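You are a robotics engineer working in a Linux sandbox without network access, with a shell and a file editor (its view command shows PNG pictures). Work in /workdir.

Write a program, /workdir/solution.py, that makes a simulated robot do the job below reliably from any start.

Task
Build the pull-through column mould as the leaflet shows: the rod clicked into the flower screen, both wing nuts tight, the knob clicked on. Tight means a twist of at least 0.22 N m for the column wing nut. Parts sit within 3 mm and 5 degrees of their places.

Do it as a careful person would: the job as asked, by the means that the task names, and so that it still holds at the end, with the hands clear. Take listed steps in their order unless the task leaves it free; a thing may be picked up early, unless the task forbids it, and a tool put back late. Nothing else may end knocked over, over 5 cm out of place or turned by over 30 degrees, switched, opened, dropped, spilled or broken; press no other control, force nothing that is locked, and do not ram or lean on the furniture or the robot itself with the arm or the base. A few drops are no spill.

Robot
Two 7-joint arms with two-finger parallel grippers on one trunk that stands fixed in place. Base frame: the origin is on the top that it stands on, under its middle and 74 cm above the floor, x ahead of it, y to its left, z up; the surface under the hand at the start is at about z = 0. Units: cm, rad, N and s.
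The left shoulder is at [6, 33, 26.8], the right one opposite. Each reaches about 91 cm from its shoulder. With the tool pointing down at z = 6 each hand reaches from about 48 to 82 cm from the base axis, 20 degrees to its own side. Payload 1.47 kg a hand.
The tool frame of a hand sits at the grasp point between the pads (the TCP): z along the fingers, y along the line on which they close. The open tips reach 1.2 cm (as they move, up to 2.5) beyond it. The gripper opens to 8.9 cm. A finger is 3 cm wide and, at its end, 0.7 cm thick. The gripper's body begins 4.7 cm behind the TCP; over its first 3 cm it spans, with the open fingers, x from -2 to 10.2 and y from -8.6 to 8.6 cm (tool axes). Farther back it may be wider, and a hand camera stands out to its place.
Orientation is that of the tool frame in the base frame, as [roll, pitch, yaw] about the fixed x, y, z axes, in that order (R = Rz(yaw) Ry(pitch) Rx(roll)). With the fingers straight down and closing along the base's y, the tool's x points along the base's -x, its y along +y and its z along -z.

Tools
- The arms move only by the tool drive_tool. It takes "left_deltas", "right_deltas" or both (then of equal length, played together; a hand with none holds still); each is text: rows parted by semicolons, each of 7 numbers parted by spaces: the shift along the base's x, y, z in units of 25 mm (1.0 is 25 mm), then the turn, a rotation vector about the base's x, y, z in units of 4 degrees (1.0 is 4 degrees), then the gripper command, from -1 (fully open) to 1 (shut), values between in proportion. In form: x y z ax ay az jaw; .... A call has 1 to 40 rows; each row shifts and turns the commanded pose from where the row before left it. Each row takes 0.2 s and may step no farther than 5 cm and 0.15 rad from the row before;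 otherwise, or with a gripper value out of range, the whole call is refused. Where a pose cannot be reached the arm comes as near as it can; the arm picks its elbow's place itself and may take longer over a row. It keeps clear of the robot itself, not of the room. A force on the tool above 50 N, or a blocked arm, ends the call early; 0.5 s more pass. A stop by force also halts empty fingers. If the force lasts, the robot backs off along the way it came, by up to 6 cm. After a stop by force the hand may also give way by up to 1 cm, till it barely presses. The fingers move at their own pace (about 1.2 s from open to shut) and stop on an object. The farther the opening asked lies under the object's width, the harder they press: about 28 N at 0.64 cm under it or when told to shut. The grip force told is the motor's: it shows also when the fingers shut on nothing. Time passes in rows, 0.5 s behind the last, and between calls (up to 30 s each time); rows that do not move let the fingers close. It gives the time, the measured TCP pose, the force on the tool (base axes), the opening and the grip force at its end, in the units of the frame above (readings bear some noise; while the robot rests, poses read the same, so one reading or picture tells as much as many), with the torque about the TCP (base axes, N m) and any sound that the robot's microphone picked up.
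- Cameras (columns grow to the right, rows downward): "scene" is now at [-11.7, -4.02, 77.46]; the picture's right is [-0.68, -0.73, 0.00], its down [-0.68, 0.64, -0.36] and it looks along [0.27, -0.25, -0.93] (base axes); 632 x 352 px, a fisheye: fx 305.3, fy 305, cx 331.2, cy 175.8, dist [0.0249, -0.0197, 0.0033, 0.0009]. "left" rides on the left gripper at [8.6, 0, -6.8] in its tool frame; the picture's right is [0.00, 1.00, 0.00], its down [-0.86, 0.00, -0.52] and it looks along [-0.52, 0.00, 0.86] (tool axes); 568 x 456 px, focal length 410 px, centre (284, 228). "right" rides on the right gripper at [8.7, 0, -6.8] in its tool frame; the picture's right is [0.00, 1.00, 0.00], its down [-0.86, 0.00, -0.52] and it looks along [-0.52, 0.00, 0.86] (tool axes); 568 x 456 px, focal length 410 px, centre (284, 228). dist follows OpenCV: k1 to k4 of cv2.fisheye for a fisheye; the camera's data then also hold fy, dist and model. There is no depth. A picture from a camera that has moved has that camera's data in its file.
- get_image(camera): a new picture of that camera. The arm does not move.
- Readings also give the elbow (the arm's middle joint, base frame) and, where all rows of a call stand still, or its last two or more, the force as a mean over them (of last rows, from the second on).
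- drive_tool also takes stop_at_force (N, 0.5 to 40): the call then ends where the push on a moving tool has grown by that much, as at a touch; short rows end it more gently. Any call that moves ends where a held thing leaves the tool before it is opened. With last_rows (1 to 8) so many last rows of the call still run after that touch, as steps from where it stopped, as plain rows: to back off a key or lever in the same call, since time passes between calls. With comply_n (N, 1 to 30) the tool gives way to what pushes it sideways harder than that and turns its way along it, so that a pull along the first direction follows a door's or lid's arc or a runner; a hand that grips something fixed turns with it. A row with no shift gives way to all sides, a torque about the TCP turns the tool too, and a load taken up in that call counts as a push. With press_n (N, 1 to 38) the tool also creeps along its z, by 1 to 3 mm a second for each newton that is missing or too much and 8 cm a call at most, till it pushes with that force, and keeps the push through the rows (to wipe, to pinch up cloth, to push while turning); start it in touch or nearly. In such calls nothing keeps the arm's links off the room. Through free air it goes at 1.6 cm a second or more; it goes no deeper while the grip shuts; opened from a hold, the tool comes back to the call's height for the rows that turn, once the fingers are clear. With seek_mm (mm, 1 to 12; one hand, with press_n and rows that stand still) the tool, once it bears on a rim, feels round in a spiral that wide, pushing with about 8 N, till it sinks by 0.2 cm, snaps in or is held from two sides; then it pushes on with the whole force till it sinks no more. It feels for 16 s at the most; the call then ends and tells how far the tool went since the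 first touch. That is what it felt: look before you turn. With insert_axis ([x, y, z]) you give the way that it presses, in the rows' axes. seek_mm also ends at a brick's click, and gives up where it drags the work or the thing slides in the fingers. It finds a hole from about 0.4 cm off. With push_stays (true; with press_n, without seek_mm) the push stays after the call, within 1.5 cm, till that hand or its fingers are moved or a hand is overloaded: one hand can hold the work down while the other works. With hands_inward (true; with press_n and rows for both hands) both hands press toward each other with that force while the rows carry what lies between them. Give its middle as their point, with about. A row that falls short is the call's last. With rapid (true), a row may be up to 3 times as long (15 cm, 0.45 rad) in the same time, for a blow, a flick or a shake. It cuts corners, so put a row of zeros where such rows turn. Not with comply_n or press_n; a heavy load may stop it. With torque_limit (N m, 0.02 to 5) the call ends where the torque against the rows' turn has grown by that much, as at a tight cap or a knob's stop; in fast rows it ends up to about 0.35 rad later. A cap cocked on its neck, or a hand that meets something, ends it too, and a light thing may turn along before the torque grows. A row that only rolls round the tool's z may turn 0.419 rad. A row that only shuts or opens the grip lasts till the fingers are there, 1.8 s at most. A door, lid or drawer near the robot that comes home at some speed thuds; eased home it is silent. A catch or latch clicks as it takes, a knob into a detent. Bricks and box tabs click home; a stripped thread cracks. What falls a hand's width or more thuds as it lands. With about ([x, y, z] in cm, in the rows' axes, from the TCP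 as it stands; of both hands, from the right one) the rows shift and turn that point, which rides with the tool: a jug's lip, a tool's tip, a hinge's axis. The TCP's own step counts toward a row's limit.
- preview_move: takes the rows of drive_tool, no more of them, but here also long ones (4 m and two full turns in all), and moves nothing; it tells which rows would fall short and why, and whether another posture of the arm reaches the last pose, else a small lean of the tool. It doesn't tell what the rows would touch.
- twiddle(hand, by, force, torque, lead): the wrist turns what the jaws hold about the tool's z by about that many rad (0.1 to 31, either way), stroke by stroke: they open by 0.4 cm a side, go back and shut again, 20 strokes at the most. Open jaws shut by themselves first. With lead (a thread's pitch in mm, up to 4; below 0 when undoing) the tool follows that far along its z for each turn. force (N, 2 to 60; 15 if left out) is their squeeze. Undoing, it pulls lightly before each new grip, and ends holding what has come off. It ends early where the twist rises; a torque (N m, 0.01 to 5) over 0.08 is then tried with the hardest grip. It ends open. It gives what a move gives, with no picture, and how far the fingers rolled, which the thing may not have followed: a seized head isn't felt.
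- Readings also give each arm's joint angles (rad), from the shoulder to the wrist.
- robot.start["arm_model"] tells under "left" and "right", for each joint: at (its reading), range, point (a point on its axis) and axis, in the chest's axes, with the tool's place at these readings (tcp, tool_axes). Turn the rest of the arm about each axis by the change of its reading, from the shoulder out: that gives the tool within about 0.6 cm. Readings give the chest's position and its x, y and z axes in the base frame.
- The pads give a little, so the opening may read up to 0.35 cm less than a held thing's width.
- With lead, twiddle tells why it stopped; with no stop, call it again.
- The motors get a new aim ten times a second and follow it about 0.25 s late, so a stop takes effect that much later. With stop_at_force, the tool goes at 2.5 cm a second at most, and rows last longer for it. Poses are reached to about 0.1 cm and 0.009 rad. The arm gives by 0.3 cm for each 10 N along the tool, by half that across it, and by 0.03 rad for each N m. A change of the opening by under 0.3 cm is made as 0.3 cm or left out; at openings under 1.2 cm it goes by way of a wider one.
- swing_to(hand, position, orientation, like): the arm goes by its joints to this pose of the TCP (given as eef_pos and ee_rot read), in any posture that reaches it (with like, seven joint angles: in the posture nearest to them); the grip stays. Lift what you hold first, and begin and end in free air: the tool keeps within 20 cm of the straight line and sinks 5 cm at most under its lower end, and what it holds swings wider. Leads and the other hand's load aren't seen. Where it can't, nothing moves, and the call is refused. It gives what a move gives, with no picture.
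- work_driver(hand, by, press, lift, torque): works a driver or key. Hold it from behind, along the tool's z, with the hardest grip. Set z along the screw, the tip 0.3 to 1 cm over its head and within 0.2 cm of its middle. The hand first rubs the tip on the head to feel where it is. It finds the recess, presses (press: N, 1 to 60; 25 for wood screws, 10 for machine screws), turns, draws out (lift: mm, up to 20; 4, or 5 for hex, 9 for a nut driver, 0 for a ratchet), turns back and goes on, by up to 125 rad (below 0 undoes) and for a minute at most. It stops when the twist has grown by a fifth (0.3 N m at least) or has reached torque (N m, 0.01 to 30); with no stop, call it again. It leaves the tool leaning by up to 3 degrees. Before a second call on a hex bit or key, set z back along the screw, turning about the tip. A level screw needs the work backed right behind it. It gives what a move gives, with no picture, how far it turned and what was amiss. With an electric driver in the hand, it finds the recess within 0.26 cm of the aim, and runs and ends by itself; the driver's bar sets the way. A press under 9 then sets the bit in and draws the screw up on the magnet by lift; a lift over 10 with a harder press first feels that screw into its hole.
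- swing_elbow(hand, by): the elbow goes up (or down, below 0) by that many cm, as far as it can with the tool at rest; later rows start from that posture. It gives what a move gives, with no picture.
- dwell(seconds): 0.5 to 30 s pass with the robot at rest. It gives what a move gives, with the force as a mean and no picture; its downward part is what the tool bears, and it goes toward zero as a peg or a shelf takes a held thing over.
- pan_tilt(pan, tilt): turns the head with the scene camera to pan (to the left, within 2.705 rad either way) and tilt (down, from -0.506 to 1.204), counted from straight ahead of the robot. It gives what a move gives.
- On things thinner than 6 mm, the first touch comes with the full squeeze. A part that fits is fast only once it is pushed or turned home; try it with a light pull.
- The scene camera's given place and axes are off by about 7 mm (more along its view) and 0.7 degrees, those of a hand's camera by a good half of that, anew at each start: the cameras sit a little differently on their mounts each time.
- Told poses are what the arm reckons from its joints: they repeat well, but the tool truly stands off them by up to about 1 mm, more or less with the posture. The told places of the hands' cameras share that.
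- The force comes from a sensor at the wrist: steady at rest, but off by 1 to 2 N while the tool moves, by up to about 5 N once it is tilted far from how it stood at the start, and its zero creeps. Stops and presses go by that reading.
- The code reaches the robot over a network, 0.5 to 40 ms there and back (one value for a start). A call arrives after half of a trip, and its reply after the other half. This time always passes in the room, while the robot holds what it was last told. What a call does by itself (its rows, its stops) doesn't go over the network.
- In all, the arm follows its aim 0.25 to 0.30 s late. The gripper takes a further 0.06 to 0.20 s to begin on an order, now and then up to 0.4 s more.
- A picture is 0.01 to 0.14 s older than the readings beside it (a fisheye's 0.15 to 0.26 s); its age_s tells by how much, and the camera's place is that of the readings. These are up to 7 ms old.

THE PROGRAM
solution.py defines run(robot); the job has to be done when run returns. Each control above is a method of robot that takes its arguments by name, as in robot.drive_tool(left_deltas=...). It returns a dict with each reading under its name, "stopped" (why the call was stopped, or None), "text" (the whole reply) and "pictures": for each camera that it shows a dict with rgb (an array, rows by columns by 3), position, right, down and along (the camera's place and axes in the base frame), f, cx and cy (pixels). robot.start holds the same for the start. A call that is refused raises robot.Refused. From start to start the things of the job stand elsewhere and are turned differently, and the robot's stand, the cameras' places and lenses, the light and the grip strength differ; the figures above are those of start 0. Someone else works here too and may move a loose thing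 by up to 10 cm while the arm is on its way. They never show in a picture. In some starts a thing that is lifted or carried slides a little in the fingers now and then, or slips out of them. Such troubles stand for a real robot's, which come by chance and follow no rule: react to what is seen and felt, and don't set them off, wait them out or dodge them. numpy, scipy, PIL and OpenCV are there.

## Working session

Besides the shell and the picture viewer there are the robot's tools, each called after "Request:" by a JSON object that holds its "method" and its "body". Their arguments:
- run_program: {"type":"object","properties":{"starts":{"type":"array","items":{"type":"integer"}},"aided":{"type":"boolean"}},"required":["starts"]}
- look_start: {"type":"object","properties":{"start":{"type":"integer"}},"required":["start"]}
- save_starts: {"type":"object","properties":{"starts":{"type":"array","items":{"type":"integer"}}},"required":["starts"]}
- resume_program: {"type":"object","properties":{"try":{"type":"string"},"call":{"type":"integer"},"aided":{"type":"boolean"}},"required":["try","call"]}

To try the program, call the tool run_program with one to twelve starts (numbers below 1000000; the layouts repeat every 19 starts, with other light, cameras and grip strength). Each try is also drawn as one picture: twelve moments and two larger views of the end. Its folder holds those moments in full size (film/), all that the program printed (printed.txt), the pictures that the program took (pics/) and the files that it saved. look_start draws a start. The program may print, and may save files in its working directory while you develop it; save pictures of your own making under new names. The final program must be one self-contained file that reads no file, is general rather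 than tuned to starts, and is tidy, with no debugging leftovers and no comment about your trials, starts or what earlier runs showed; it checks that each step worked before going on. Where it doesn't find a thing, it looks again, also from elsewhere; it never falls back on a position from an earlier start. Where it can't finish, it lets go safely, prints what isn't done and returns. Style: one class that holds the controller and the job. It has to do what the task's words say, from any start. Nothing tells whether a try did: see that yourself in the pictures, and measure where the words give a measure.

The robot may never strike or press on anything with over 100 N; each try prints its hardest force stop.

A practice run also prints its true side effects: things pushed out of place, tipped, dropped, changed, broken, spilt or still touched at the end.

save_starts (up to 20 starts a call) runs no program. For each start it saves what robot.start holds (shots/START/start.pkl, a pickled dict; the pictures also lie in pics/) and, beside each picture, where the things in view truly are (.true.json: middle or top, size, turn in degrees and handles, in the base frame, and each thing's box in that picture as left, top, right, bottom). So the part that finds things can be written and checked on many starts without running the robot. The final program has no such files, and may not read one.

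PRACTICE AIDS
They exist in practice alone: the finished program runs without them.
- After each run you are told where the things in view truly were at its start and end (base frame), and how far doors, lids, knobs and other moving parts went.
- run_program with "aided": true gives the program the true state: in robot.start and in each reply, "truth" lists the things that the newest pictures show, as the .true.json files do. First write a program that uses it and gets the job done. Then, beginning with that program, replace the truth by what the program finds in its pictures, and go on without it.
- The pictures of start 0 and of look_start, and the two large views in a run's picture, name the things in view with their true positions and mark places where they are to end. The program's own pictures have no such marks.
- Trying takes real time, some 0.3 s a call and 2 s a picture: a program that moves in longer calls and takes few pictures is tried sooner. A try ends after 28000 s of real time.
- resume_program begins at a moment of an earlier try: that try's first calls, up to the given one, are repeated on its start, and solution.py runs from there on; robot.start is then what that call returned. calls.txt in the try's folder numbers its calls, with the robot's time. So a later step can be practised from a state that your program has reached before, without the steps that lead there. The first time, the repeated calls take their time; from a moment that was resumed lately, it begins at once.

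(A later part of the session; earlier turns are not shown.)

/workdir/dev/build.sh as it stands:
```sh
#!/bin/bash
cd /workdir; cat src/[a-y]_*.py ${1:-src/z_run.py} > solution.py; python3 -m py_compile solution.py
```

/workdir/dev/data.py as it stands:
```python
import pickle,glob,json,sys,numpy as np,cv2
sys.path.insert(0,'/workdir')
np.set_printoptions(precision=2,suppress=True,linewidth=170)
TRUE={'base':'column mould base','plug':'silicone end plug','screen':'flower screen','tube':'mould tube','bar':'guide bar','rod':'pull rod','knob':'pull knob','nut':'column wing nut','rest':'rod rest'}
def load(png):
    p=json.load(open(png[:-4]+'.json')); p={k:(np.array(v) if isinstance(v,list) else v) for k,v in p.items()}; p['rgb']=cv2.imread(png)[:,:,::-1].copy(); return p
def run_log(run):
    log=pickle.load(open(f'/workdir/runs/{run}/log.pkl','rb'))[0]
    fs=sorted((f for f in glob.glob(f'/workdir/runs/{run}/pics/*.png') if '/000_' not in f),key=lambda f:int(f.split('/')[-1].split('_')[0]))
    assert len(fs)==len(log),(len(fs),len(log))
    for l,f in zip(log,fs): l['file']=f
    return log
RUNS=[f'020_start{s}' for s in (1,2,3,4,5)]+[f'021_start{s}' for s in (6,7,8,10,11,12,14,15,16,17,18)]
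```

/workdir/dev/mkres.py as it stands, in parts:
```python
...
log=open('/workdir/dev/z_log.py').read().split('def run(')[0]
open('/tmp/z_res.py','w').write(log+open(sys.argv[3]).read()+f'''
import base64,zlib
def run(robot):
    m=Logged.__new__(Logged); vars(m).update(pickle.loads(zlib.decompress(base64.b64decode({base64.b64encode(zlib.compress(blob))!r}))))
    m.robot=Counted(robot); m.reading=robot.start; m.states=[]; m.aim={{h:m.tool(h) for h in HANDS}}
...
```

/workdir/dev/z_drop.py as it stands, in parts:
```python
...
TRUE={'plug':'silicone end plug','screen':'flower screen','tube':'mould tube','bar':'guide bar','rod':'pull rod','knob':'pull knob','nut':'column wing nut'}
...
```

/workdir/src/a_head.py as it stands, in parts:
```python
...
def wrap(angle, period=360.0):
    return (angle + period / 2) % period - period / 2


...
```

Request:
{"method": "run_program", "body": {"starts": [100,101,102,103,104,105,106,107,108,109,110,111], "aided": true}}

```text
start 100: the program ran to its end; ended at 706 s after 540 calls; force stops 0; side effects: none; picture: runs/042_start100/film.png
truly, at the start (base frame, cm): column mould base middle [39.9, -26.8, 8.5], turned 3.0 degrees; silicone end plug middle [22.5, 0.1, 1.0], turned 57.0 degrees; flower screen middle [39.7, -14.7, 1.1], turned 140.0 degrees; mould tube middle [40.8, 9.3, 6.0], turned 36.0 degrees; guide bar middle [17.0, -16.7, 0.6], turned 141.0 degrees; pull rod middle [37.8, -0.5, 9.0], turned -76.0 degrees; pull knob middle [44.0, -37.4, 1.4], turned -139.0 degrees; column wing nut middle [50.3, -11.8, 1.0], turned 150.0 degrees; column wing nut middle [32.8, -38.9, 1.0], turned 23.0 degrees; rod rest middle [37.8, -0.5, 1.8], turned -76.0 degrees; column mould leaflet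 middle [64.9, -22.1, 13.3], turned -90.0 degrees; letter e block middle [29.8, 27.0, 1.2], turned -90.0 degrees; soap stamp leaflet middle [56.7, 38.5, 13.3], turned -90.0 degrees; letter k block middle [23.3, 21.5, 1.2], turned 90.0 degrees
truly, at the end (base frame, cm): column mould base middle [39.9, -26.8, 8.5], turned 2.0 degrees; silicone end plug middle [39.8, -26.8, 2.4], turned -30.0 degrees; flower screen middle [39.9, -26.8, 4.2], turned 83.0 degrees; mould tube middle [39.8, -26.8, 7.8], turned -6.0 degrees; guide bar middle [39.9, -26.8, 14.4], turned -178.0 degrees; pull rod middle [39.9, -26.8, 12.3], turned -104.0 degrees; pull knob middle [39.9, -26.8, 20.8], turned -122.0 degrees; column wing nut middle [45.8, -26.6, 16.0], turned -74.0 degrees; column wing nut middle [33.9, -27.1, 16.0], turned -59.0 degrees; column mould leaflet middle [64.9, -22.1, 13.3], turned -90.0 degrees
done 8 1128

start 101: the program ran to its end; ended at 788 s after 586 calls; force stops 0; side effects: none; picture: runs/042_start101/film.png
truly, at the start (base frame, cm): column mould base middle [26.5, -33.4, 8.5], turned 174.0 degrees; silicone end plug middle [12.1, -16.0, 1.0], turned 86.0 degrees; flower screen middle [33.9, 2.4, 1.1], turned 98.0 degrees; mould tube middle [24.1, 1.6, 6.0], turned -114.0 degrees; pull rod middle [37.2, -7.0, 9.0], turned -126.0 degrees; pull knob middle [39.5, -39.3, 1.4], turned 133.0 degrees; column wing nut middle [37.9, -22.7, 1.0], turned 35.0 degrees; column wing nut middle [26.1, -10.8, 1.0], turned -98.0 degrees; rod rest middle [37.2, -7.0, 1.8], turned -126.0 degrees; column mould leaflet middle [58.2, -30.3, 13.3], turned -87.0 degrees; letter i block middle [24.8, 11.5, 1.2], turned -90.0 degrees; letter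 e block middle [24.8, 17.0, 1.2], turned -90.0 degrees; letter k block middle [18.3, 11.5, 1.2], turned 90.0 degrees; soap stamp leaflet middle [51.7, 28.5, 13.3], turned -90.0 degrees; letter o block middle [18.3, 17.0, 1.2], turned -90.0 degrees
truly, at the end (base frame, cm): column mould base middle [26.5, -33.1, 8.5], turned 168.0 degrees; silicone end plug middle [26.5, -33.1, 2.4], turned 15.0 degrees; flower screen middle [26.5, -33.1, 4.2], turned 11.0 degrees; mould tube middle [26.5, -33.1, 7.8], turned -96.0 degrees; guide bar middle [26.5, -33.1, 14.4], turned 168.0 degrees; pull rod middle [26.5, -33.1, 12.3], turned 178.0 degrees; pull knob middle [26.5, -33.1, 20.8], turned -149.0 degrees; column wing nut middle [32.4, -34.3, 16.0], turned -88.0 degrees; column wing nut middle [20.6, -31.8, 16.0], turned 97.0 degrees; blender stand base middle [31.8, 89.7, 1.5], turned -90.0 degrees; stand blender shaft middle [21.8, 110.0, 9.0], turned -90.0 degrees; column mould leaflet middle [58.2, -30.3, 13.3], turned -87.0 degrees
done 8 1205

start 102: the program ran to its end; ended at 716 s after 538 calls; force stops 0; side effects: none; picture: runs/042_start102/film.png
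truly, at the start (base frame, cm): column mould base middle [40.3, -19.6, 8.5], turned 38.0 degrees; silicone end plug middle [16.4, -7.9, 1.0], turned 84.0 degrees; flower screen middle [43.9, 7.5, 1.1], turned -50.0 degrees; mould tube middle [34.5, -2.4, 6.0], turned -20.0 degrees; guide bar middle [24.1, -38.1, 0.6], turned -31.0 degrees; pull rod middle [42.6, -5.5, 9.0], turned -91.0 degrees; pull knob middle [34.1, -33.4, 1.4], turned 84.0 degrees; column wing nut middle [45.7, -34.8, 1.0], turned 149.0 degrees; rod rest middle [42.6, -5.5, 1.8], turned -91.0 degrees; column mould leaflet middle [64.3, -17.8, 13.3], turned -90.0 degrees; letter k block middle [23.3, 16.5, 1.2], turned 90.0 degrees; letter e block middle [29.8, 22.0, 1.2], turned -90.0 degrees; letter o block middle [23.3, 22.0, 1.2], turned -90.0 degrees
truly, at the end (base frame, cm): column mould base middle [39.9, -19.3, 8.5], turned 30.0 degrees; silicone end plug middle [39.9, -19.2, 2.4], turned 84.0 degrees; flower screen middle [39.9, -19.2, 4.2], turned -65.0 degrees; mould tube middle [39.9, -19.2, 7.8], turned -50.0 degrees; guide bar middle [39.9, -19.2, 14.4], turned 30.0 degrees; pull rod middle [39.9, -19.2, 12.3], turned -107.0 degrees; pull knob middle [39.9, -19.2, 20.8], turned 99.0 degrees; column wing nut middle [34.7, -22.3, 16.0], turned 121.0 degrees; column wing nut middle [45.1, -16.2, 16.0], turned 109.0 degrees; column mould leaflet middle [64.3, -17.8, 13.3], turned -90.0 degrees; rod rest middle [42.6, -5.5, 1.8], turned -91.0 degrees; blender stand base middle [36.8, 94.8, 1.5], turned -90.0 degrees
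done 8 1192

start 103: the program ran to its end; ended at 796 s after 593 calls; force stops 0; side effects: none; picture: runs/042_start103/film.png
truly, at the start (base frame, cm): column mould base middle [34.0, -26.9, 8.5], turned -108.0 degrees; silicone end plug middle [9.8, -11.2, 1.0], turned 79.0 degrees; flower screen middle [13.7, -25.2, 1.1], turned -65.0 degrees; mould tube middle [30.2, 3.7, 6.0], turned 36.0 degrees; guide bar middle [46.1, -37.6, 0.6], turned 98.0 degrees; pull rod middle [42.7, -10.4, 9.0], turned -97.0 degrees; pull knob middle [16.5, -17.6, 1.4], turned 12.0 degrees; column wing nut middle [23.1, -31.4, 1.0], turned -96.0 degrees; column wing nut middle [32.2, -40.5, 1.0], turned 16.0 degrees; rod rest middle [42.7, -10.4, 1.8], turned -97.0 degrees; column mould leaflet middle [59.9, -25.1, 13.3], turned -91.0 degrees; letter e block middle [24.8, 17.0, 1.2], turned -90.0 degrees; soap stamp leaflet middle [51.7, 28.5, 13.3], turned -90.0 degrees
truly, at the end (base frame, cm): column mould base middle [33.8, -26.9, 8.5], turned -112.0 degrees; silicone end plug middle [33.9, -26.9, 2.4], turned 87.0 degrees; flower screen middle [33.9, -26.9, 4.2], turned -131.0 degrees; mould tube middle [33.9, -26.9, 7.8], turned 43.0 degrees; guide bar middle [33.9, -26.9, 14.4], turned 68.0 degrees; pull rod middle [33.9, -26.9, 12.3], turned -121.0 degrees; pull knob middle [33.9, -26.9, 20.8], turned -40.0 degrees; column wing nut middle [31.6, -32.4, 16.0], turned 128.0 degrees; column wing nut middle [36.1, -21.3, 16.0], turned -54.0 degrees; column mould leaflet middle [59.9, -25.1, 13.3], turned -91.0 degrees; blender stand base middle [31.8, 89.8, 1.5], turned -90.0 degrees; rod rest middle [42.7, -10.4, 1.8], turned -97.0 degrees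; stand blender shaft middle [21.8, 110.0, 9.0], turned -90.0 degrees
done 8 1241

start 104: the program ran to its end; ended at 908 s after 665 calls; force stops 0; side effects: none; picture: runs/042_start104/film.png
truly, at the start (base frame, cm): column mould base middle [19.9, -8.6, 8.5], turned -100.0 degrees; silicone end plug middle [35.4, -21.9, 1.0], turned -57.0 degrees; flower screen middle [44.8, -29.6, 1.1], turned -70.0 degrees; mould tube middle [36.8, 15.3, 6.0], turned 87.0 degrees; guide bar middle [29.5, -30.4, 0.6], turned -172.0 degrees; pull rod middle [45.1, 0.5, 9.0], turned -103.0 degrees; pull knob middle [46.4, -11.6, 1.4], turned 79.0 degrees; column wing nut middle [16.0, -28.3, 1.0], turned -67.0 degrees; column wing nut middle [44.8, -5.2, 1.0], turned -16.0 degrees; rod rest middle [45.1, 0.5, 1.8], turned -103.0 degrees; column mould leaflet middle [63.8, -13.1, 13.3], turned -89.0 degrees
truly, at the end (base frame, cm): column mould base middle [19.3, -8.6, 8.5], turned -107.0 degrees; silicone end plug middle [19.2, -8.6, 2.4], turned 32.0 degrees; flower screen middle [19.2, -8.6, 4.2], turned -35.0 degrees; mould tube middle [19.2, -8.6, 7.8], turned -74.0 degrees; guide bar middle [19.2, -8.6, 14.4], turned 72.0 degrees; pull rod middle [19.2, -8.6, 12.3], turned -90.0 degrees; pull knob middle [19.2, -8.6, 20.8], turned 46.0 degrees; column wing nut middle [17.5, -14.3, 16.0], turned 27.0 degrees; column wing nut middle [21.0, -2.9, 16.0], turned -149.0 degrees
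Trying again: the tube slipped out of the fingers.
done 8 1319

start 105: the program ran to its end; ended at 817 s after 612 calls; force stops 0; side effects: none; picture: runs/042_start105/film.png
truly, at the start (base frame, cm): column mould base middle [33.2, -33.9, 8.5], turned -81.0 degrees; silicone end plug middle [25.8, -4.3, 1.0], turned 100.0 degrees; flower screen middle [51.7, -4.6, 1.1], turned -75.0 degrees; mould tube middle [37.9, -16.2, 6.0], turned -31.0 degrees; guide bar middle [13.3, -52.9, 0.6], turned 29.0 degrees; pull rod middle [47.1, -13.6, 9.0], turned -75.0 degrees; pull knob middle [24.9, -50.8, 1.4], turned -23.0 degrees; column wing nut middle [33.5, -53.8, 1.0], turned 1.0 degrees; column wing nut middle [19.8, -33.8, 1.0], turned -173.0 degrees; rod rest middle [47.1, -13.6, 1.8], turned -75.0 degrees; soap stamp leaflet middle [56.7, 23.5, 13.3], turned -90.0 degrees; letter e block middle [29.8, 12.0, 1.2], turned -90.0 degrees; letter k block middle [23.3, 6.5, 1.2], turned 90.0 degrees; letter o block middle [23.3, 12.0, 1.2], turned -90.0 degrees; column mould leaflet middle [62.6, -31.8, 13.3], turned -93.0 degrees; stamp holder middle [26.8, 23.5, 1.8], turned -90.0 degrees
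truly, at the end (base frame, cm): column mould base middle [32.3, -34.2, 8.5], turned -91.0 degrees; silicone end plug middle [32.3, -34.2, 2.4], turned -21.0 degrees; flower screen middle [32.3, -34.2, 4.2], turned -136.0 degrees; mould tube middle [32.3, -34.2, 7.8], turned -151.0 degrees; guide bar middle [32.3, -34.1, 14.4], turned 88.0 degrees; pull rod middle [32.3, -34.2, 12.3], turned -120.0 degrees; pull knob middle [32.3, -34.2, 20.8], turned 21.0 degrees; column wing nut middle [32.2, -40.2, 16.0], turned -94.0 degrees; column wing nut middle [32.4, -28.2, 16.0], turned 54.0 degrees; column mould leaflet middle [62.6, -31.8, 13.3], turned -93.0 degrees; blender stand base middle [36.8, 84.8, 1.5], turned -90.0 degrees; rod rest middle [47.1, -13.6, 1.8], turned -75.0 degrees
done 8 1236

start 106: the program ran to its end; ended at 857 s after 640 calls; force stops 0; side effects: none; picture: runs/042_start106/film.png
truly, at the start (base frame, cm): column mould base middle [30.4, -7.0, 8.5], turned 177.0 degrees; silicone end plug middle [28.8, 18.6, 1.0], turned 90.0 degrees; flower screen middle [19.0, 10.9, 1.1], turned -81.0 degrees; mould tube middle [49.2, -9.6, 6.0], turned -78.0 degrees; guide bar middle [30.0, -21.1, 0.6], turned 48.0 degrees; pull rod middle [34.0, 7.7, 9.0], turned -125.0 degrees; pull knob middle [43.2, -28.0, 1.4], turned 73.0 degrees; column wing nut middle [39.8, -21.4, 1.0], turned 51.0 degrees; column wing nut middle [50.2, -20.8, 1.0], turned -64.0 degrees; column mould leaflet middle [64.2, -10.0, 13.3], turned -90.0 degrees; rod rest middle [34.0, 7.7, 1.8], turned -125.0 degrees; letter i block middle [29.8, 26.5, 1.2], turned -90.0 degrees; letter k block middle [23.3, 26.5, 1.2], turned 90.0 degrees; letter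 e block middle [29.8, 32.0, 1.2], turned -90.0 degrees
truly, at the end (base frame, cm): column mould base middle [30.3, -5.6, 8.5], turned 157.0 degrees; silicone end plug middle [30.3, -5.6, 2.4], turned 37.0 degrees; flower screen middle [30.3, -5.6, 4.2], turned -153.0 degrees; mould tube middle [30.3, -5.6, 7.8], turned -116.0 degrees; guide bar middle [30.4, -5.6, 14.4], turned -23.0 degrees; pull rod middle [30.3, -5.6, 12.3], turned -165.0 degrees; pull knob middle [30.3, -5.6, 20.8], turned 109.0 degrees; column wing nut middle [35.9, -8.0, 16.0], turned -58.0 degrees; column wing nut middle [24.8, -3.2, 16.0], turned -22.0 degrees; rod rest middle [34.0, 7.7, 1.8], turned -125.0 degrees; holder arm middle [35.3, 83.3, 0.7], turned -180.0 degrees; kaolin dose jar middle [36.3, 71.5, 2.8], turned -90.0 degrees; column mould leaflet middle [64.2, -10.0, 13.3], turned -90.0 degrees
Trying again: the knob slipped out of the fingers.
done 8 1373

start 107: the program ran to its end; ended at 769 s after 559 calls; force stops 0; side effects: none; picture: runs/042_start107/film.png
truly, at the start (base frame, cm): column mould base middle [37.2, -27.3, 8.5], turned -141.0 degrees; silicone end plug middle [18.6, -14.2, 1.0], turned 10.0 degrees; flower screen middle [20.2, 4.7, 1.1], turned -68.0 degrees; mould tube middle [43.5, -3.3, 6.0], turned 85.0 degrees; guide bar middle [21.9, -28.1, 0.6], turned -78.0 degrees; pull rod middle [33.8, -10.0, 9.0], turned -116.0 degrees; pull knob middle [45.4, -14.9, 1.4], turned 163.0 degrees; column wing nut middle [37.8, -43.8, 1.0], turned 51.0 degrees; column wing nut middle [21.3, -47.3, 1.0], turned -102.0 degrees; column mould leaflet middle [64.2, -20.8, 13.3], turned -88.0 degrees; rod rest middle [33.8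, -10.0, 1.8], turned -116.0 degrees; letter i block middle [29.8, 16.5, 1.2], turned -90.0 degrees; soap stamp leaflet middle [56.7, 33.5, 13.3], turned -90.0 degrees; letter e block middle [29.8, 22.0, 1.2], turned -90.0 degrees; letter k block middle [23.3, 16.5, 1.2], turned 90.0 degrees; letter o block middle [23.3, 22.0, 1.2], turned -90.0 degrees
truly, at the end (base frame, cm): column mould base middle [37.2, -27.3, 8.5], turned -144.0 degrees; silicone end plug middle [37.2, -27.3, 2.4], turned 18.0 degrees; flower screen middle [37.1, -27.3, 4.2], turned -78.0 degrees; mould tube middle [37.2, -27.3, 7.8], turned 75.0 degrees; guide bar middle [37.2, -27.4, 14.4], turned -144.0 degrees; pull rod middle [37.1, -27.3, 12.3], turned -156.0 degrees; pull knob middle [37.1, -27.3, 20.8], turned 109.0 degrees; column wing nut middle [32.3, -30.8, 16.0], turned -71.0 degrees; column wing nut middle [42.1, -23.8, 16.0], turned -70.0 degrees; column mould leaflet middle [64.2, -20.8, 13.3], turned -88.0 degrees; rod rest middle [33.8, -10.0, 1.8], turned -116.0 degrees; holder arm middle [35.3, 73.3, 0.7], turned -180.0 degrees; blender stand base middle [36.8, 94.8, 1.5], turned -90.0 degrees
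done 8 1209

start 108: the program ran to its end; ended at 780 s after 557 calls; force stops 0; side effects: none; picture: runs/042_start108/film.png
truly, at the start (base frame, cm): column mould base middle [34.3, -7.3, 8.5], turned -5.0 degrees; silicone end plug middle [18.1, 1.6, 1.0], turned -73.0 degrees; flower screen middle [33.8, -26.7, 1.1], turned -29.0 degrees; mould tube middle [19.5, 16.3, 6.0], turned 159.0 degrees; guide bar middle [40.3, -22.3, 0.6], turned 91.0 degrees; pull rod middle [38.6, 8.4, 9.0], turned -78.0 degrees; pull knob middle [15.6, -13.1, 1.4], turned -141.0 degrees; column wing nut middle [44.7, -34.8, 1.0], turned 119.0 degrees; column wing nut middle [45.8, -24.6, 1.0], turned -172.0 degrees; column mould leaflet middle [59.2, -10.0, 13.3], turned -90.0 degrees; rod rest middle [38.6, 8.4, 1.8], turned -78.0 degrees; letter i block middle [24.8, 26.5, 1.2], turned -90.0 degrees
truly, at the end (base frame, cm): column mould base middle [34.3, -7.4, 8.5], turned -5.0 degrees; silicone end plug middle [34.3, -7.4, 2.4], turned -154.0 degrees; flower screen middle [34.3, -7.4, 4.2], turned -80.0 degrees; mould tube middle [34.3, -7.4, 7.8], turned 93.0 degrees; guide bar middle [34.4, -7.3, 14.4], turned 175.0 degrees; pull rod middle [34.3, -7.4, 12.3], turned -85.0 degrees; pull knob middle [34.3, -7.4, 20.8], turned -175.0 degrees; column wing nut middle [40.3, -7.9, 16.0], turned 145.0 degrees; column wing nut middle [28.3, -6.8, 16.0], turned 162.0 degrees; column mould leaflet middle [59.2, -10.0, 13.3], turned -90.0 degrees; rod rest middle [38.6, 8.4, 1.8], turned -78.0 degrees
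done 8 1258

start 109: the program ran to its end; ended at 813 s after 606 calls; force stops 0; side effects: none; picture: runs/042_start109/film.png
truly, at the start (base frame, cm): column mould base middle [16.7, -8.4, 8.5], turned -153.0 degrees; silicone end plug middle [19.2, 9.8, 1.0], turned 56.0 degrees; flower screen middle [34.6, 12.4, 1.1], turned -66.0 degrees; mould tube middle [35.1, -0.2, 6.0], turned -136.0 degrees; guide bar middle [20.6, -23.3, 0.6], turned 176.0 degrees; pull rod middle [44.2, -3.9, 9.0], turned -78.0 degrees; pull knob middle [39.2, -14.2, 1.4], turned 18.0 degrees; column wing nut middle [42.4, -20.1, 1.0], turned 47.0 degrees; column wing nut middle [24.4, -32.3, 1.0], turned 49.0 degrees; rod rest middle [44.2, -3.9, 1.8], turned -78.0 degrees; column mould leaflet middle [59.7, -15.1, 13.3], turned -89.0 degrees; letter k block middle [18.3, 21.5, 1.2], turned 90.0 degrees
truly, at the end (base frame, cm): column mould base middle [16.7, -8.4, 8.5], turned -153.0 degrees; silicone end plug middle [16.7, -8.4, 2.4], turned 37.0 degrees; flower screen middle [16.7, -8.4, 4.2], turned -130.0 degrees; mould tube middle [16.7, -8.4, 7.8], turned -169.0 degrees; guide bar middle [16.7, -8.4, 14.4], turned -153.0 degrees; pull rod middle [16.7, -8.4, 12.3], turned -35.0 degrees; pull knob middle [16.7, -8.4, 20.8], turned -1.0 degrees; column wing nut middle [22.1, -5.7, 16.0], turned -17.0 degrees; column wing nut middle [11.4, -11.0, 16.0], turned -5.0 degrees
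done 8 1206

start 110: the program ran to its end; ended at 812 s after 634 calls; force stops 0; side effects: none; picture: runs/042_start110/film.png
truly, at the start (base frame, cm): column mould base middle [38.0, -18.7, 8.5], turned -82.0 degrees; silicone end plug middle [23.6, 4.6, 1.0], turned 120.0 degrees; flower screen middle [44.2, 5.2, 1.1], turned -6.0 degrees; mould tube middle [35.0, 2.4, 6.0], turned -127.0 degrees; guide bar middle [23.1, -14.9, 0.6], turned -87.0 degrees; pull rod middle [44.5, -4.2, 9.0], turned -72.0 degrees; pull knob middle [43.1, -48.2, 1.4], turned 60.0 degrees; column wing nut middle [48.0, -32.3, 1.0], turned 96.0 degrees; rod rest middle [44.5, -4.2, 1.8], turned -72.0 degrees; column mould leaflet middle [63.6, -23.0, 13.3], turned -86.0 degrees; letter i block middle [29.8, 16.5, 1.2], turned -90.0 degrees; letter k block middle [23.3, 16.5, 1.2], turned 90.0 degrees; letter e block middle [29.8, 22.0, 1.2], turned -90.0 degrees; letter o block middle [23.3, 22.0, 1.2], turned -90.0 degrees
truly, at the end (base frame, cm): column mould base middle [38.0, -18.7, 8.5], turned -83.0 degrees; silicone end plug middle [38.0, -18.7, 2.4], turned 22.0 degrees; flower screen middle [38.0, -18.8, 4.2], turned -28.0 degrees; mould tube middle [38.0, -18.8, 7.8], turned -89.0 degrees; guide bar middle [38.0, -18.7, 14.4], turned -83.0 degrees; pull rod middle [38.0, -18.8, 12.3], turned -80.0 degrees; pull knob middle [38.0, -18.8, 20.8], turned 98.0 degrees; column wing nut middle [38.7, -24.7, 16.0], turned 123.0 degrees; column wing nut middle [37.2, -12.8, 16.0], turned 153.0 degrees; column mould leaflet middle [63.6, -23.0, 13.3], turned -86.0 degrees; rod rest middle [44.5, -4.2, 1.8], turned -72.0 degrees; holder arm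 middle [35.3, 73.3, 0.7], turned -180.0 degrees; blender stand base middle [36.8, 94.8, 1.5], turned -90.0 degrees
done 8 1316

start 111: the program ran to its end; ended at 748 s after 568 calls; force stops 0; side effects: none; picture: runs/042_start111/film.png
truly, at the start (base frame, cm): column mould base middle [36.1, -9.3, 8.5], turned 2.0 degrees; silicone end plug middle [21.1, -0.6, 1.0], turned -124.0 degrees; flower screen middle [35.3, 4.7, 1.1], turned 48.0 degrees; mould tube middle [42.0, 15.4, 6.0], turned 159.0 degrees; guide bar middle [55.6, -31.4, 0.6], turned 10.0 degrees; pull rod middle [45.7, 2.1, 9.0], turned -100.0 degrees; pull knob middle [43.2, -19.5, 1.4], turned 83.0 degrees; column wing nut middle [18.8, -15.7, 1.0], turned -118.0 degrees; column wing nut middle [30.3, -27.7, 1.0], turned 41.0 degrees; rod rest middle [45.7, 2.1, 1.8], turned -100.0 degrees; column mould leaflet middle [61.5, -5.2, 13.3], turned -91.0 degrees; letter i block middle [29.8, 26.5, 1.2], turned -90.0 degrees; letter k block middle [23.3, 26.5, 1.2], turned 90.0 degrees; letter e block middle [29.8, 32.0, 1.2], turned -90.0 degrees; letter o block middle [23.3, 32.0, 1.2], turned -90.0 degrees; soap stamp leaflet middle [56.7, 43.5, 13.3], turned -90.0 degrees
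truly, at the end (base frame, cm): column mould base middle [36.3, -9.8, 8.5], turned -4.0 degrees; silicone end plug middle [36.3, -9.8, 2.4], turned -161.0 degrees; flower screen middle [36.3, -9.8, 4.2], turned 59.0 degrees; mould tube middle [36.3, -9.8, 7.8], turned 110.0 degrees; guide bar middle [36.4, -9.8, 14.4], turned -4.0 degrees; pull rod middle [36.3, -9.8, 12.3], turned -117.0 degrees; pull knob middle [36.3, -9.8, 20.8], turned -176.0 degrees; column wing nut middle [30.3, -9.4, 16.0], turned 146.0 degrees; column wing nut middle [42.3, -10.3, 16.0], turned -49.0 degrees; column mould leaflet middle [61.5, -5.2, 13.3], turned -91.0 degrees; rod rest middle [45.7, 2.1, 1.8], turned -100.0 degrees; holder arm middle [35.3, 83.3, 0.7], turned 180.0 degrees; kaolin dose jar middle [36.3, 71.5, 2.8], turned -90.0 degrees
done 8 1124
```

```bash
cd /workdir/dev; cp -r ../src /tmp/src_042; python3 t55.py 042; python3 t55.py -v 042_start106 | cut -c1-100
```

```text
042_start100 | 76:0.98(b0) | 76:1.00(b1)
042_start101 | 71:0.90(b1) | 71:0.88(b0) 74:0.88(b2) 75:0.86(b3)
042_start102 | 86:0.85(b7) | 74:0.94(b1)
042_start103 | 75:0.88(b2) 77:0.96(b1) | 75:1.00(b1)
042_start104 | 72:0.89(b7) | 76:1.02(b0)
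042_start105 | 79:0.96(b11) | 78:0.97(b0)
042_start106 | 81:0.77(b17) | 73:0.93(b3)
042_start107 | 75:0.97(b2) | 78:0.98(b1)
042_start108 | 74:0.96(b0) | 73:0.94(b0)
042_start109 | 74:1.00(b0) | 77:0.94(b0)
042_start110 | 62:0.77(b0) 63:0.62(b0) 64:0.55(b0) | 61:0.78(b0) 62:0.77(b0) 64:0.72(b0)
042_start111 | 74:0.96(b1) | 75:0.90(b5)
042_start106 410.2
  61 b0 [-0.11 -0.11  0.23] [-3.  0. 14.] 1.57 17.63
  67 b0 [-0.1   0.03  0.22] [3. 2. 5.] 1.57 17.58
  74 b0 [-0.16  0.05  0.29] [-1.  0.  4.] 1.6 17.55
  76 b2 [-0.2  -0.01  0.72] [-1. -4. 10.] 1.67 17.55
  78 b4 [0.   0.25 0.75] [-3. -3. 12.] 1.67 17.55
  79 b8 [-0.14  0.07  0.64] [-5. -1. 12.] 1.64 17.53
  79 b11 [-0.13 -0.03  0.67] [-5. -1. 12.] 1.67 17.53
  81 b14 [-0.06  0.15  0.56] [-4. -1. 12.] 1.64 17.55
  81 b17 [-0.17  0.07  0.61] [-6. -2. 13.] 1.67 17.55
042_start106 610.3
  31 b0 [-0.19 -0.12  0.3 ] [-2. -4. 15.] 1.6 18.01
  38 b0 [-0.19 -0.15  0.34] [-1. -2. 14.] 1.6 18.02
  44 b0 [-0.2  -0.03  0.45] [-1. -2. 14.] 1.64 18.01
  51 b0 [-0.24 -0.06  0.5 ] [-0. -1. 14.] 1.64 18.0
  54 b0 [-0.23 -0.03  0.69] [-1. -2. 16.] 1.64 17.98
  57 b0 [-0.2   0.05  0.68] [ 0. -1. 14.] 1.67 17.96
  61 b0 [-0.14  0.11  0.78] [-0. -1. 14.] 1.67 17.94
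  65 b0 [-0.17  0.02  0.75] [ 0. -2. 14.] 1.67 17.92
  68 b0 [-0.08  0.18  0.83] [-3. -2. 16.] 1.73 17.88
  70 b3 [-0.06  0.2   0.74] [ 2.  1. 12.] 1.67 17.85
  73 b3 [-0.03  0.2   0.87] [ 1.  0. 14.] 1.73 17.85
042_start106 | 81:0.77(b17) | 73:0.93(b3)
```

View /workdir/runs/042_start106/film.png

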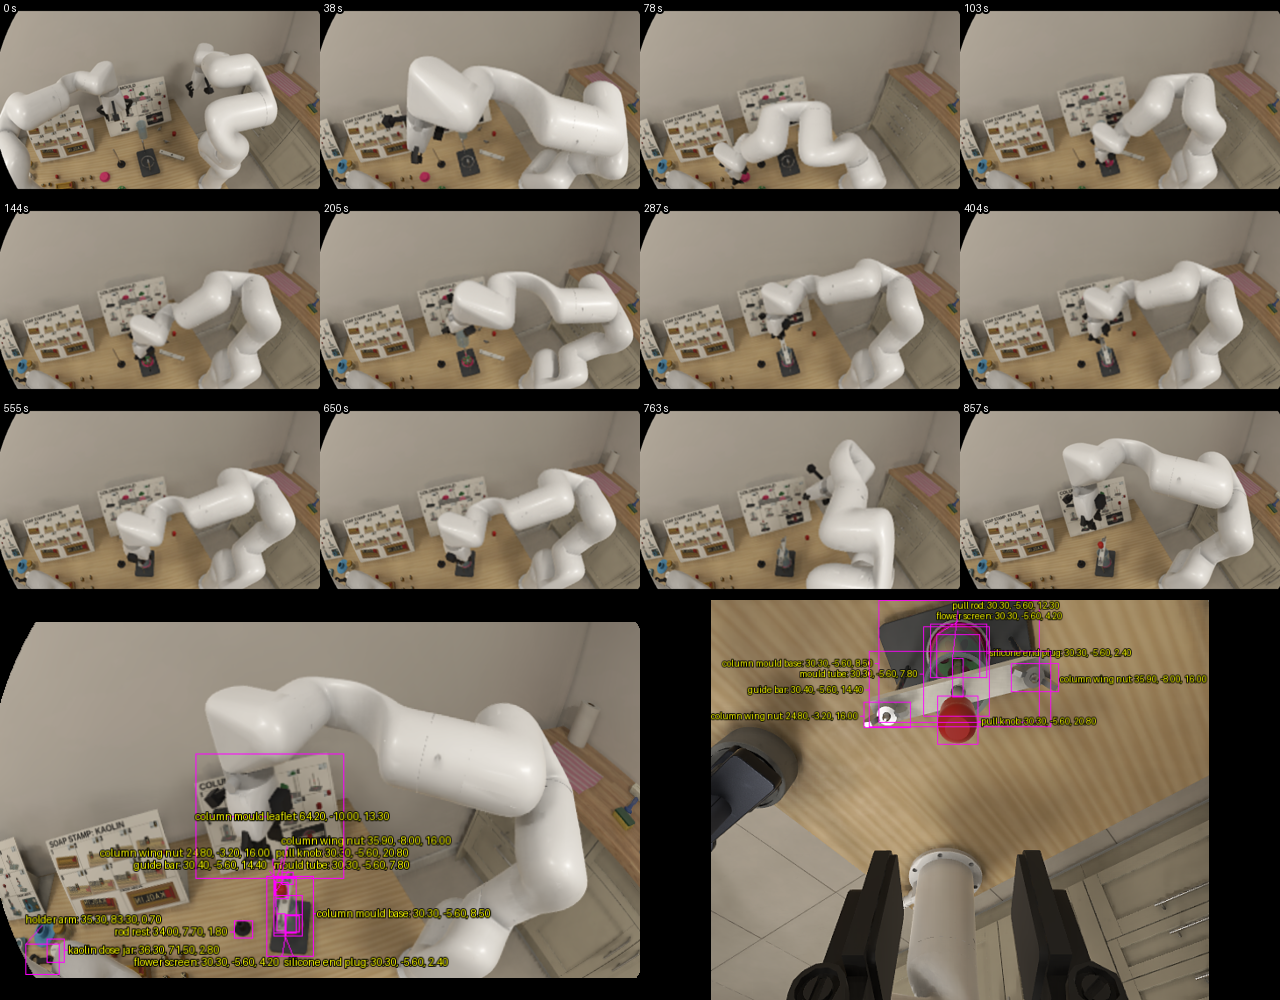

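```bash
cd /workdir/dev; cat mkres.py; ls *.py | tr '\n' ' '; python3 - <<'E'
import pickle,glob,numpy as np
out=[]
for r in sorted(glob.glob('../runs/04[12]*')+glob.glob('../runs/037*')+glob.glob('../runs/028*')):
    try: steps=pickle.load(open(r+'/log.pkl','rb'))[1]
    except Exception as e: continue
    out.append((round(float(np.percentile([s['g'] for s in steps if s['g']>10],60)),1),r.split('/')[-1]))
print(sorted(out))
E
python3 t55.py -v 042_start110 042_start102| cut -c1-100
```

```text
# mkres.py RUN STEPNAME bodyfile : builds solution.py that resumes with the state saved before that step
import sys,pickle,base64,zlib,os
sys.path.insert(0,'/workdir')
states=pickle.load(open(f'/workdir/runs/{sys.argv[1]}/log.pkl','rb'))[4]
call,name,blob=[s for s in states if s[1]==sys.argv[2]][0]
log=open('/workdir/dev/z_log.py').read().split('def run(')[0]
open('/tmp/z_res.py','w').write(log+open(sys.argv[3]).read()+f'''
import base64,zlib
def run(robot):
    m=Logged.__new__(Logged); vars(m).update(pickle.loads(zlib.decompress(base64.b64decode({base64.b64encode(zlib.compress(blob))!r}))))
    m.robot=Counted(robot); m.reading=robot.start; m.states=[]; m.aim={{h:m.tool(h) for h in HANDS}}
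    robot.start.setdefault('arm_model',{pickle.load(open("/workdir/shots/0/start.pkl","rb"))["arm_model"]!r})
    try: m.rest(1); body(m)
    except Exception: print(traceback.format_exc()[-600:])
    pickle.dump((m.log,m.steps,m.mount,m.wood,m.states),open('log.pkl','wb'))
''')
os.system('/workdir/dev/build.sh /tmp/z_res.py'); print('call',call)
data.py e1.py ed.py fake.py layouts.py lib0.py meas.py mkres.py mont.py plan.py rep.py rep2.py slips.py steps.py t1.py t10.py t11.py t12.py t13.py t14.py t15.py t16.py t17.py t18.py t19.py t2.py t20.py t21.py t22.py t23.py t24.py t25.py t26.py t27.py t28.py t29.py t3.py t30.py t31.py t32.py t33.py t34.py t35.py t36.py t37.py t38.py t39.py t4.py t40.py t41.py t42.py t43.py t44.py t45.py t46.py t47.py t48.py t49.py t5.py t50.py t51.py t52.py t53.py t54.py t55.py t6.py t7.py t8.py t9.py traces.py tune.py v0.py v1.py vis.py z_aided.py z_drop.py z_elbow.py z_lean.py z_log.py z_tip.py [(21.0, '042_start110'), (21.9, '037_start40'), (22.9, '037_start4'), (22.9, '037_start43'), (24.0, '041_start47'), (24.5, '037_start16'), (24.9, '041_start16'), (24.9, '042_start101'), (25.0, '041_start42'), (26.0, '042_start102'), (26.8, '028_start9'), (26.9, '028_start55'), (26.9, '042_start108'), (27.7, '037_start56'), (27.7, '037_start9'), (27.8, '037_start44'), (27.9, '028_start10'), (27.9, '028_start11'), (27.9, '028_start17'), (27.9, '028_start51'), (27.9, '028_start52'), (27.9, '028_start53'), (27.9, '028_start54'), (27.9, '028_start56'), (27.9, '028_start8'), (27.9, '037_start11'), (27.9, '037_start17'), (27.9, '037_start38'), (27.9, '037_start39'), (27.9, '037_start41'), (27.9, '041_start11'), (27.9, '041_start44'), (27.9, '041_start45'), (27.9, '041_start49'), (27.9, '041_start56'), (27.9, '041_start70'), (27.9, '042_start104'), (27.9, '042_start106'),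 (27.9, '042_start107'), (27.9, '042_start111'), (28.0, '028_start50'), (28.0, '041_start46'), (28.0, '041_start48'), (28.0, '041_start69'), (28.0, '042_start100'), (28.0, '042_start103'), (28.0, '042_start105'), (28.0, '042_start109')]
042_start102 418.1
  43 b0 [-0.12 -0.12  0.25] [ 1. -2. 12.] 1.57 17.96
  50 b0 [-0.07  0.07  0.29] [-2. -1. 16.] 1.59 17.88
  56 b0 [-0.09  0.    0.43] [ 2.  1. 11.] 1.65 17.85
  62 b0 [-0.11  0.02  0.55] [ 0. -1. 17.] 1.65 17.83
  66 b0 [-0.09  0.06  0.57] [ 0.  0. 14.] 1.65 17.81
  70 b0 [-0.09  0.    0.62] [ 0. -1. 16.] 1.68 17.78
  74 b0 [-0.06  0.04  0.65] [3. 1. 9.] 1.68 17.76
  77 b0 [-0.03  0.09  0.72] [-0. -0. 12.] 1.68 17.74
  81 b0 [0.   0.02 0.76] [4. 0. 9.] 1.68 17.72
  84 b1 [-0.21 -0.02  0.84] [-0.  0. 10.] 1.71 17.7
  85 b4 [0.   0.09 0.72] [ 1. -3. 10.] 1.68 17.65
  86 b7 [-0.15 -0.09  0.82] [ 0. -3. 12.] 1.71 17.6
042_start102 622.2
  17 b0 [-0.18  0.07  0.22] [-3. -5. 14.] 1.57 17.98
  24 b0 [-0.19 -0.02  0.22] [-2. -4. 14.] 1.59 17.96
  30 b0 [-0.24  0.02  0.3 ] [-2. -1. 13.] 1.59 17.92
  36 b0 [-0.24  0.07  0.36] [-4. -1. 16.] 1.65 17.89
  42 b0 [-0.25  0.09  0.44] [-2. -1. 14.] 1.65 17.88
  48 b0 [-0.2   0.15  0.61] [-2. -2. 14.] 1.68 17.83
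  52 b0 [-0.18  0.19  0.65] [-3. -2. 16.] 1.68 17.8
  55 b0 [-0.13  0.14  0.66] [-2.  2. 13.] 1.68 17.78
  59 b0 [-0.09  0.19  0.74] [-2.  0. 15.] 1.71 17.76
  63 b0 [-0.15  0.09  0.75] [ 1.  1. 12.] 1.71 17.74
  66 b0 [-0.1   0.1   0.82] [-1.  1. 13.] 1.71 17.72
  69 b1 [-0.01  0.19  0.8 ] [-2.  1. 13.] 1.77 17.72
  71 b1 [-0.1   0.08  0.92] [-1.  0. 12.] 1.83 17.67
  74 b1 [-0.09  0.09  0.93] [-1.  1. 12.] 1.97 17.6
042_start102 | 86:0.85(b7) | 74:0.94(b1)
042_start110 418.6
  21 b0 [-0.09  0.04  0.22] [-1. -3. 14.] 1.6 17.97
  28 b0 [-0.1   0.06  0.27] [-3. -2. 14.] 1.6 17.96
  34 b0 [-0.13  0.04  0.34] [-1. -3. 14.] 1.64 17.94
  40 b0 [-0.16  0.09  0.47] [-1. -2. 14.] 1.68 17.93
  46 b0 [-0.12  0.09  0.57] [-0. -3. 13.] 1.72 17.9
  49 b0 [-0.05  0.23  0.6 ] [-2. -1. 16.] 1.72 17.85
  53 b0 [-0.05  0.12  0.65] [ 1. -0. 12.] 1.76 17.82
  57 b0 [-0.06  0.15  0.66] [ 1. -1. 12.] 1.76 17.81
  60 b0 [0.01 0.19 0.73] [-0. -1. 13.] 1.79 17.79
  62 b0 [0.02 0.15 0.74] [-0.  1. 11.] 1.95 17.75
042_start110 471.6
  62 b0 [-0.15  0.24  0.4 ] [-2. -1. 11.] 1.64 17.92
  63 b0 [-0.07  0.17  0.63] [-1. -3. 11.] 1.91 17.83
042_start110 499.4
  63 b0 [-0.11  0.22  0.34] [-1. -2. 10.] 1.68 17.91
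  64 b0 [-0.04  0.24  0.54] [ 1. -4. 11.] 1.87 17.8
042_start110 668.9
  28 b0 [-0.08  0.17  0.21] [-2. -3. 14.] 1.6 17.95
  34 b0 [0.02 0.13 0.27] [-1. -1. 13.] 1.6 17.94
  40 b0 [-0.09  0.05  0.39] [-1. -1. 13.] 1.64 17.93
  47 b0 [0.02 0.19 0.46] [-1. -1. 14.] 1.68 17.92
  50 b0 [-0.01  0.19  0.61] [-2. -1. 15.] 1.68 17.89
  54 b0 [0.08 0.22 0.64] [-1. -2. 14.] 1.72 17.89
  57 b0 [0.04 0.16 0.66] [-0.  1. 13.] 1.72 17.87
  60 b0 [0.04 0.07 0.72] [ 3. -0. 12.] 1.79 17.83
  61 b0 [0.05 0.09 0.78] [-1. -2. 14.] 1.95 17.7
042_start110 720.0
  61 b0 [0.02 0.2  0.3 ] [-2. -1. 10.] 1.6 17.94
  62 b0 [0.05 0.14 0.75] [-3. -2. 13.] 1.91 17.87
042_start110 747.4
  63 b0 [-0.04  0.11  0.32] [-2. -1. 11.] 1.6 17.92
  64 b0 [0.06 0.15 0.72] [-2. -2. 12.] 1.87 17.87
042_start110 | 62:0.77(b0) 63:0.62(b0) 64:0.55(b0) | 61:0.78(b0) 62:0.77(b0) 64:0.72(b0)
```

```bash
cd /workdir/dev; cat > t56.py <<'E'
from v1 import *
res=[]
for r in sorted(sum([glob.glob(f'/workdir/runs/{p}*') for p in sys.argv[1:]],[])):
    r=r.split('/')[-1]
    steps=pickle.load(open(f'/workdir/runs/{r}/log.pkl','rb'))[1]; lg=None;n=0
    for e in [i for i,s in enumerate(steps) for t in s.get('trace',[]) if t[0]=='tight']:
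        b=max(i for i in range(e) if steps[i]['w']>4); xy=steps[e]['tool'][:2,3]
        B=lambda s:[o for o in s['truth'] if o['name']==TRUE['base']][0]['yaw']
        N=lambda s:min((o for o in s['truth'] if o['name']==TRUE['nut']),key=lambda o:np.linalg.norm(o['centre'][:2]-xy))
        yaw=lambda s:N(s)['yaw']-B(s)
        g=[i for i,s in enumerate(steps[:b]) for t in s.get('trace',[]) if t[0]=='gap'][-1]; y0=yaw(steps[g])
        if g==lg: continue
        lg=g;n+=1
        d=np.array([(wrap(y0-yaw(s)),s['T'][2]) for s in steps[b:e+1]]); k=np.argmax(d[:,1]>0.72) or len(d); d=d[:k]; d=d[d[:,1]>0.24]
        p=np.polyfit(d[:,0],d[:,1],1)
        res.append((abs(wrap(yaw(steps[e])+20,180)),r,n,round(p[0],4),round((0.5-p[1])/p[0]),wrap(y0-yaw(steps[e])),wrap(y0-yaw(steps[e+3])),[wrap(y0-yaw(steps[g+k])) for k in (-1,1,2,3)],N(steps[g])['centre'][2],N(steps[g+3])['centre'][2],N(steps[e])['centre'][2]))
for x in sorted(res): print(*x)
print(N(steps[e]))
E
python3 t56.py 041 042
```

```text
0.0 041_start48 2 0.0065 44 79.0 80.0 [0.0, 0.0, 0.0, 0.0] 16.6 16.6 16.0
4.0 041_start56 1 0.0121 44 76.0 77.0 [0.0, 0.0, 0.0, 0.0] 16.6 16.6 16.0
5.0 041_start11 2 0.0123 40 75.0 75.0 [0.0, 0.0, 0.0, 0.0] 16.6 16.6 16.0
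7.0 041_start42 2 0.0109 40 73.0 73.0 [0.0, 0.0, 0.0, 0.0] 16.6 16.6 16.0
7.0 042_start108 2 0.0104 42 73.0 73.0 [0.0, 0.0, 0.0, 0.0] 16.6 16.6 16.0
9.0 041_start16 2 0.0092 44 71.0 71.0 [-1.0, 0.0, 0.0, 0.0] 16.6 16.6 16.0
9.0 042_start108 1 0.0112 45 74.0 74.0 [0.0, 0.0, 0.0, 0.0] 16.6 16.6 16.0
10.0 042_start111 2 0.0086 42 75.0 75.0 [0.0, 0.0, 0.0, 0.0] 16.6 16.6 16.0
12.0 041_start70 1 0.0127 42 77.0 77.0 [-1.0, 0.0, 0.0, 0.0] 16.6 16.6 16.0
12.0 042_start109 2 0.0161 41 77.0 77.0 [0.0, 0.0, 0.0, 0.0] 16.6 16.6 16.0
14.0 042_start105 1 0.0063 53 79.0 79.0 [0.0, 0.0, 0.0, 0.0] 16.6 16.6 16.0
15.0 042_start106 1 0.0009 275 81.0 81.0 [0.0, 0.0, 0.0, 0.0] 16.6 16.6 16.0
17.0 042_start105 2 0.0101 42 78.0 78.0 [0.0, 0.0, 0.0, 0.0] 16.6 16.6 16.0
18.0 041_start70 2 0.0117 41 77.0 77.0 [0.0, 0.0, 0.0, 0.0] 16.6 16.6 16.0
20.0 041_start16 1 0.0124 40 70.0 69.0 [0.0, 0.0, 0.0, 0.0] 16.6 16.6 16.0
21.0 042_start106 2 0.0108 42 73.0 73.0 [-1.0, 0.0, 0.0, 0.0] 16.6 16.6 16.0
22.0 042_start104 1 0.0123 42 72.0 72.0 [0.0, 0.0, 0.0, 0.0] 16.6 16.6 16.0
24.0 042_start109 1 0.0086 44 74.0 74.0 [0.0, 0.0, 0.0, 0.0] 16.6 16.6 16.0
24.0 042_start111 1 0.0143 40 74.0 74.0 [0.0, 0.0, 0.0, 0.0] 16.6 16.6 16.0
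26.0 042_start104 2 0.0106 42 76.0 76.0 [0.0, 0.0, 0.0, 0.0] 16.6 16.6 16.0
27.0 041_start11 1 0.0086 44 77.0 77.0 [0.0, 0.0, 0.0, 0.0] 16.6 16.6 16.0
27.0 041_start56 2 0.0117 40 77.0 77.0 [1.0, 0.0, 0.0, 0.0] 16.6 16.6 16.0
34.0 041_start48 1 0.0093 44 76.0 76.0 [0.0, 0.0, 0.0, 0.0] 16.6 16.6 16.0
36.0 041_start42 1 0.008 51 75.0 75.0 [0.0, 0.0, 0.0, 0.0] 16.6 16.6 16.0
41.0 042_start100 2 0.0112 42 76.0 76.0 [0.0, 0.0, 0.0, 0.0] 16.6 16.6 16.0
43.0 041_start44 2 0.01 41 78.0 78.0 [0.0, 0.0, 0.0, 0.0] 16.6 16.6 16.0
49.0 042_start110 2 0.0115 42 61.0 60.0 [0.0, 0.0, 0.0, 0.0] 16.6 16.6 16.0
51.0 041_start44 1 0.0086 44 71.0 71.0 [-1.0, 0.0, 0.0, 0.0] 16.6 16.6 16.0
51.0 042_start101 1 0.0105 43 71.0 71.0 [0.0, 0.0, 0.0, 0.0] 16.6 16.6 16.0
51.0 042_start101 2 0.0085 47 71.0 71.0 [0.0, 0.0, 0.0, 0.0] 16.6 16.6 16.0
56.0 041_start45 2 0.0107 41 76.0 75.0 [0.0, 0.0, 0.0, 0.0] 16.6 16.6 16.0
56.0 042_start100 1 0.0109 49 76.0 76.0 [0.0, 0.0, 0.0, 0.0] 16.6 16.6 16.0
62.0 041_start46 2 0.0088 45 77.0 77.0 [0.0, 0.0, 0.0, 0.0] 16.6 16.6 16.0
64.0 041_start47 1 0.0119 40 69.0 69.0 [0.0, 0.0, 0.0, 0.0] 16.6 16.6 16.0
65.0 041_start49 2 0.0115 42 75.0 75.0 [0.0, 0.0, 0.0, 0.0] 16.6 16.6 16.0
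66.0 041_start47 2 0.0118 41 71.0 71.0 [0.0, 0.0, 0.0, 0.0] 16.6 16.6 16.0
69.0 042_start102 2 0.0101 42 74.0 74.0 [0.0, 0.0, 0.0, 0.0] 16.6 16.6 16.0
74.0 041_start45 1 0.0109 43 79.0 79.0 [0.0, 0.0, 0.0, 0.0] 16.6 16.6 16.0
77.0 041_start46 1 0.013 39 78.0 78.0 [0.0, 0.0, 0.0, 0.0] 16.6 16.6 16.0
77.0 042_start110 1 0.0135 39 62.0 62.0 [0.0, 0.0, 0.0, 0.0] 16.6 16.6 16.0
79.0 041_start49 1 0.0094 44 76.0 76.0 [0.0, 0.0, 0.0, 0.0] 16.6 16.6 16.0
80.0 042_start103 1 0.0123 40 75.0 75.0 [0.0, 0.0, 0.0, 0.0] 16.6 16.6 16.0
80.0 042_start103 2 0.0113 43 75.0 75.0 [0.0, 0.0, 0.0, 0.0] 16.6 16.6 16.0
81.0 042_start102 1 0.0057 65 86.0 86.0 [0.0, 0.0, 0.0, 0.0] 16.6 16.6 16.0
85.0 041_start69 2 0.0098 44 75.0 75.0 [0.0, 0.0, 0.0, 0.0] 16.6 16.6 16.0
85.0 042_start107 1 0.0109 41 75.0 75.0 [0.0, 0.0, 0.0, 0.0] 16.6 16.6 16.0
87.0 041_start69 1 0.0094 46 76.0 76.0 [0.0, 0.0, 0.0, 0.0] 16.6 16.6 16.0
87.0 042_start107 2 0.0102 43 78.0 78.0 [0.0, 0.0, 0.0, 0.0] 16.6 16.6 16.0
{'name': 'column wing nut', 'centre': [30.3, -9.4, 16.0], 'size': [3.8, 1.6, 2.0], 'yaw': 146.0, 'tilt': 0, 'foot_top_z': [15.0, 17.0]}
```

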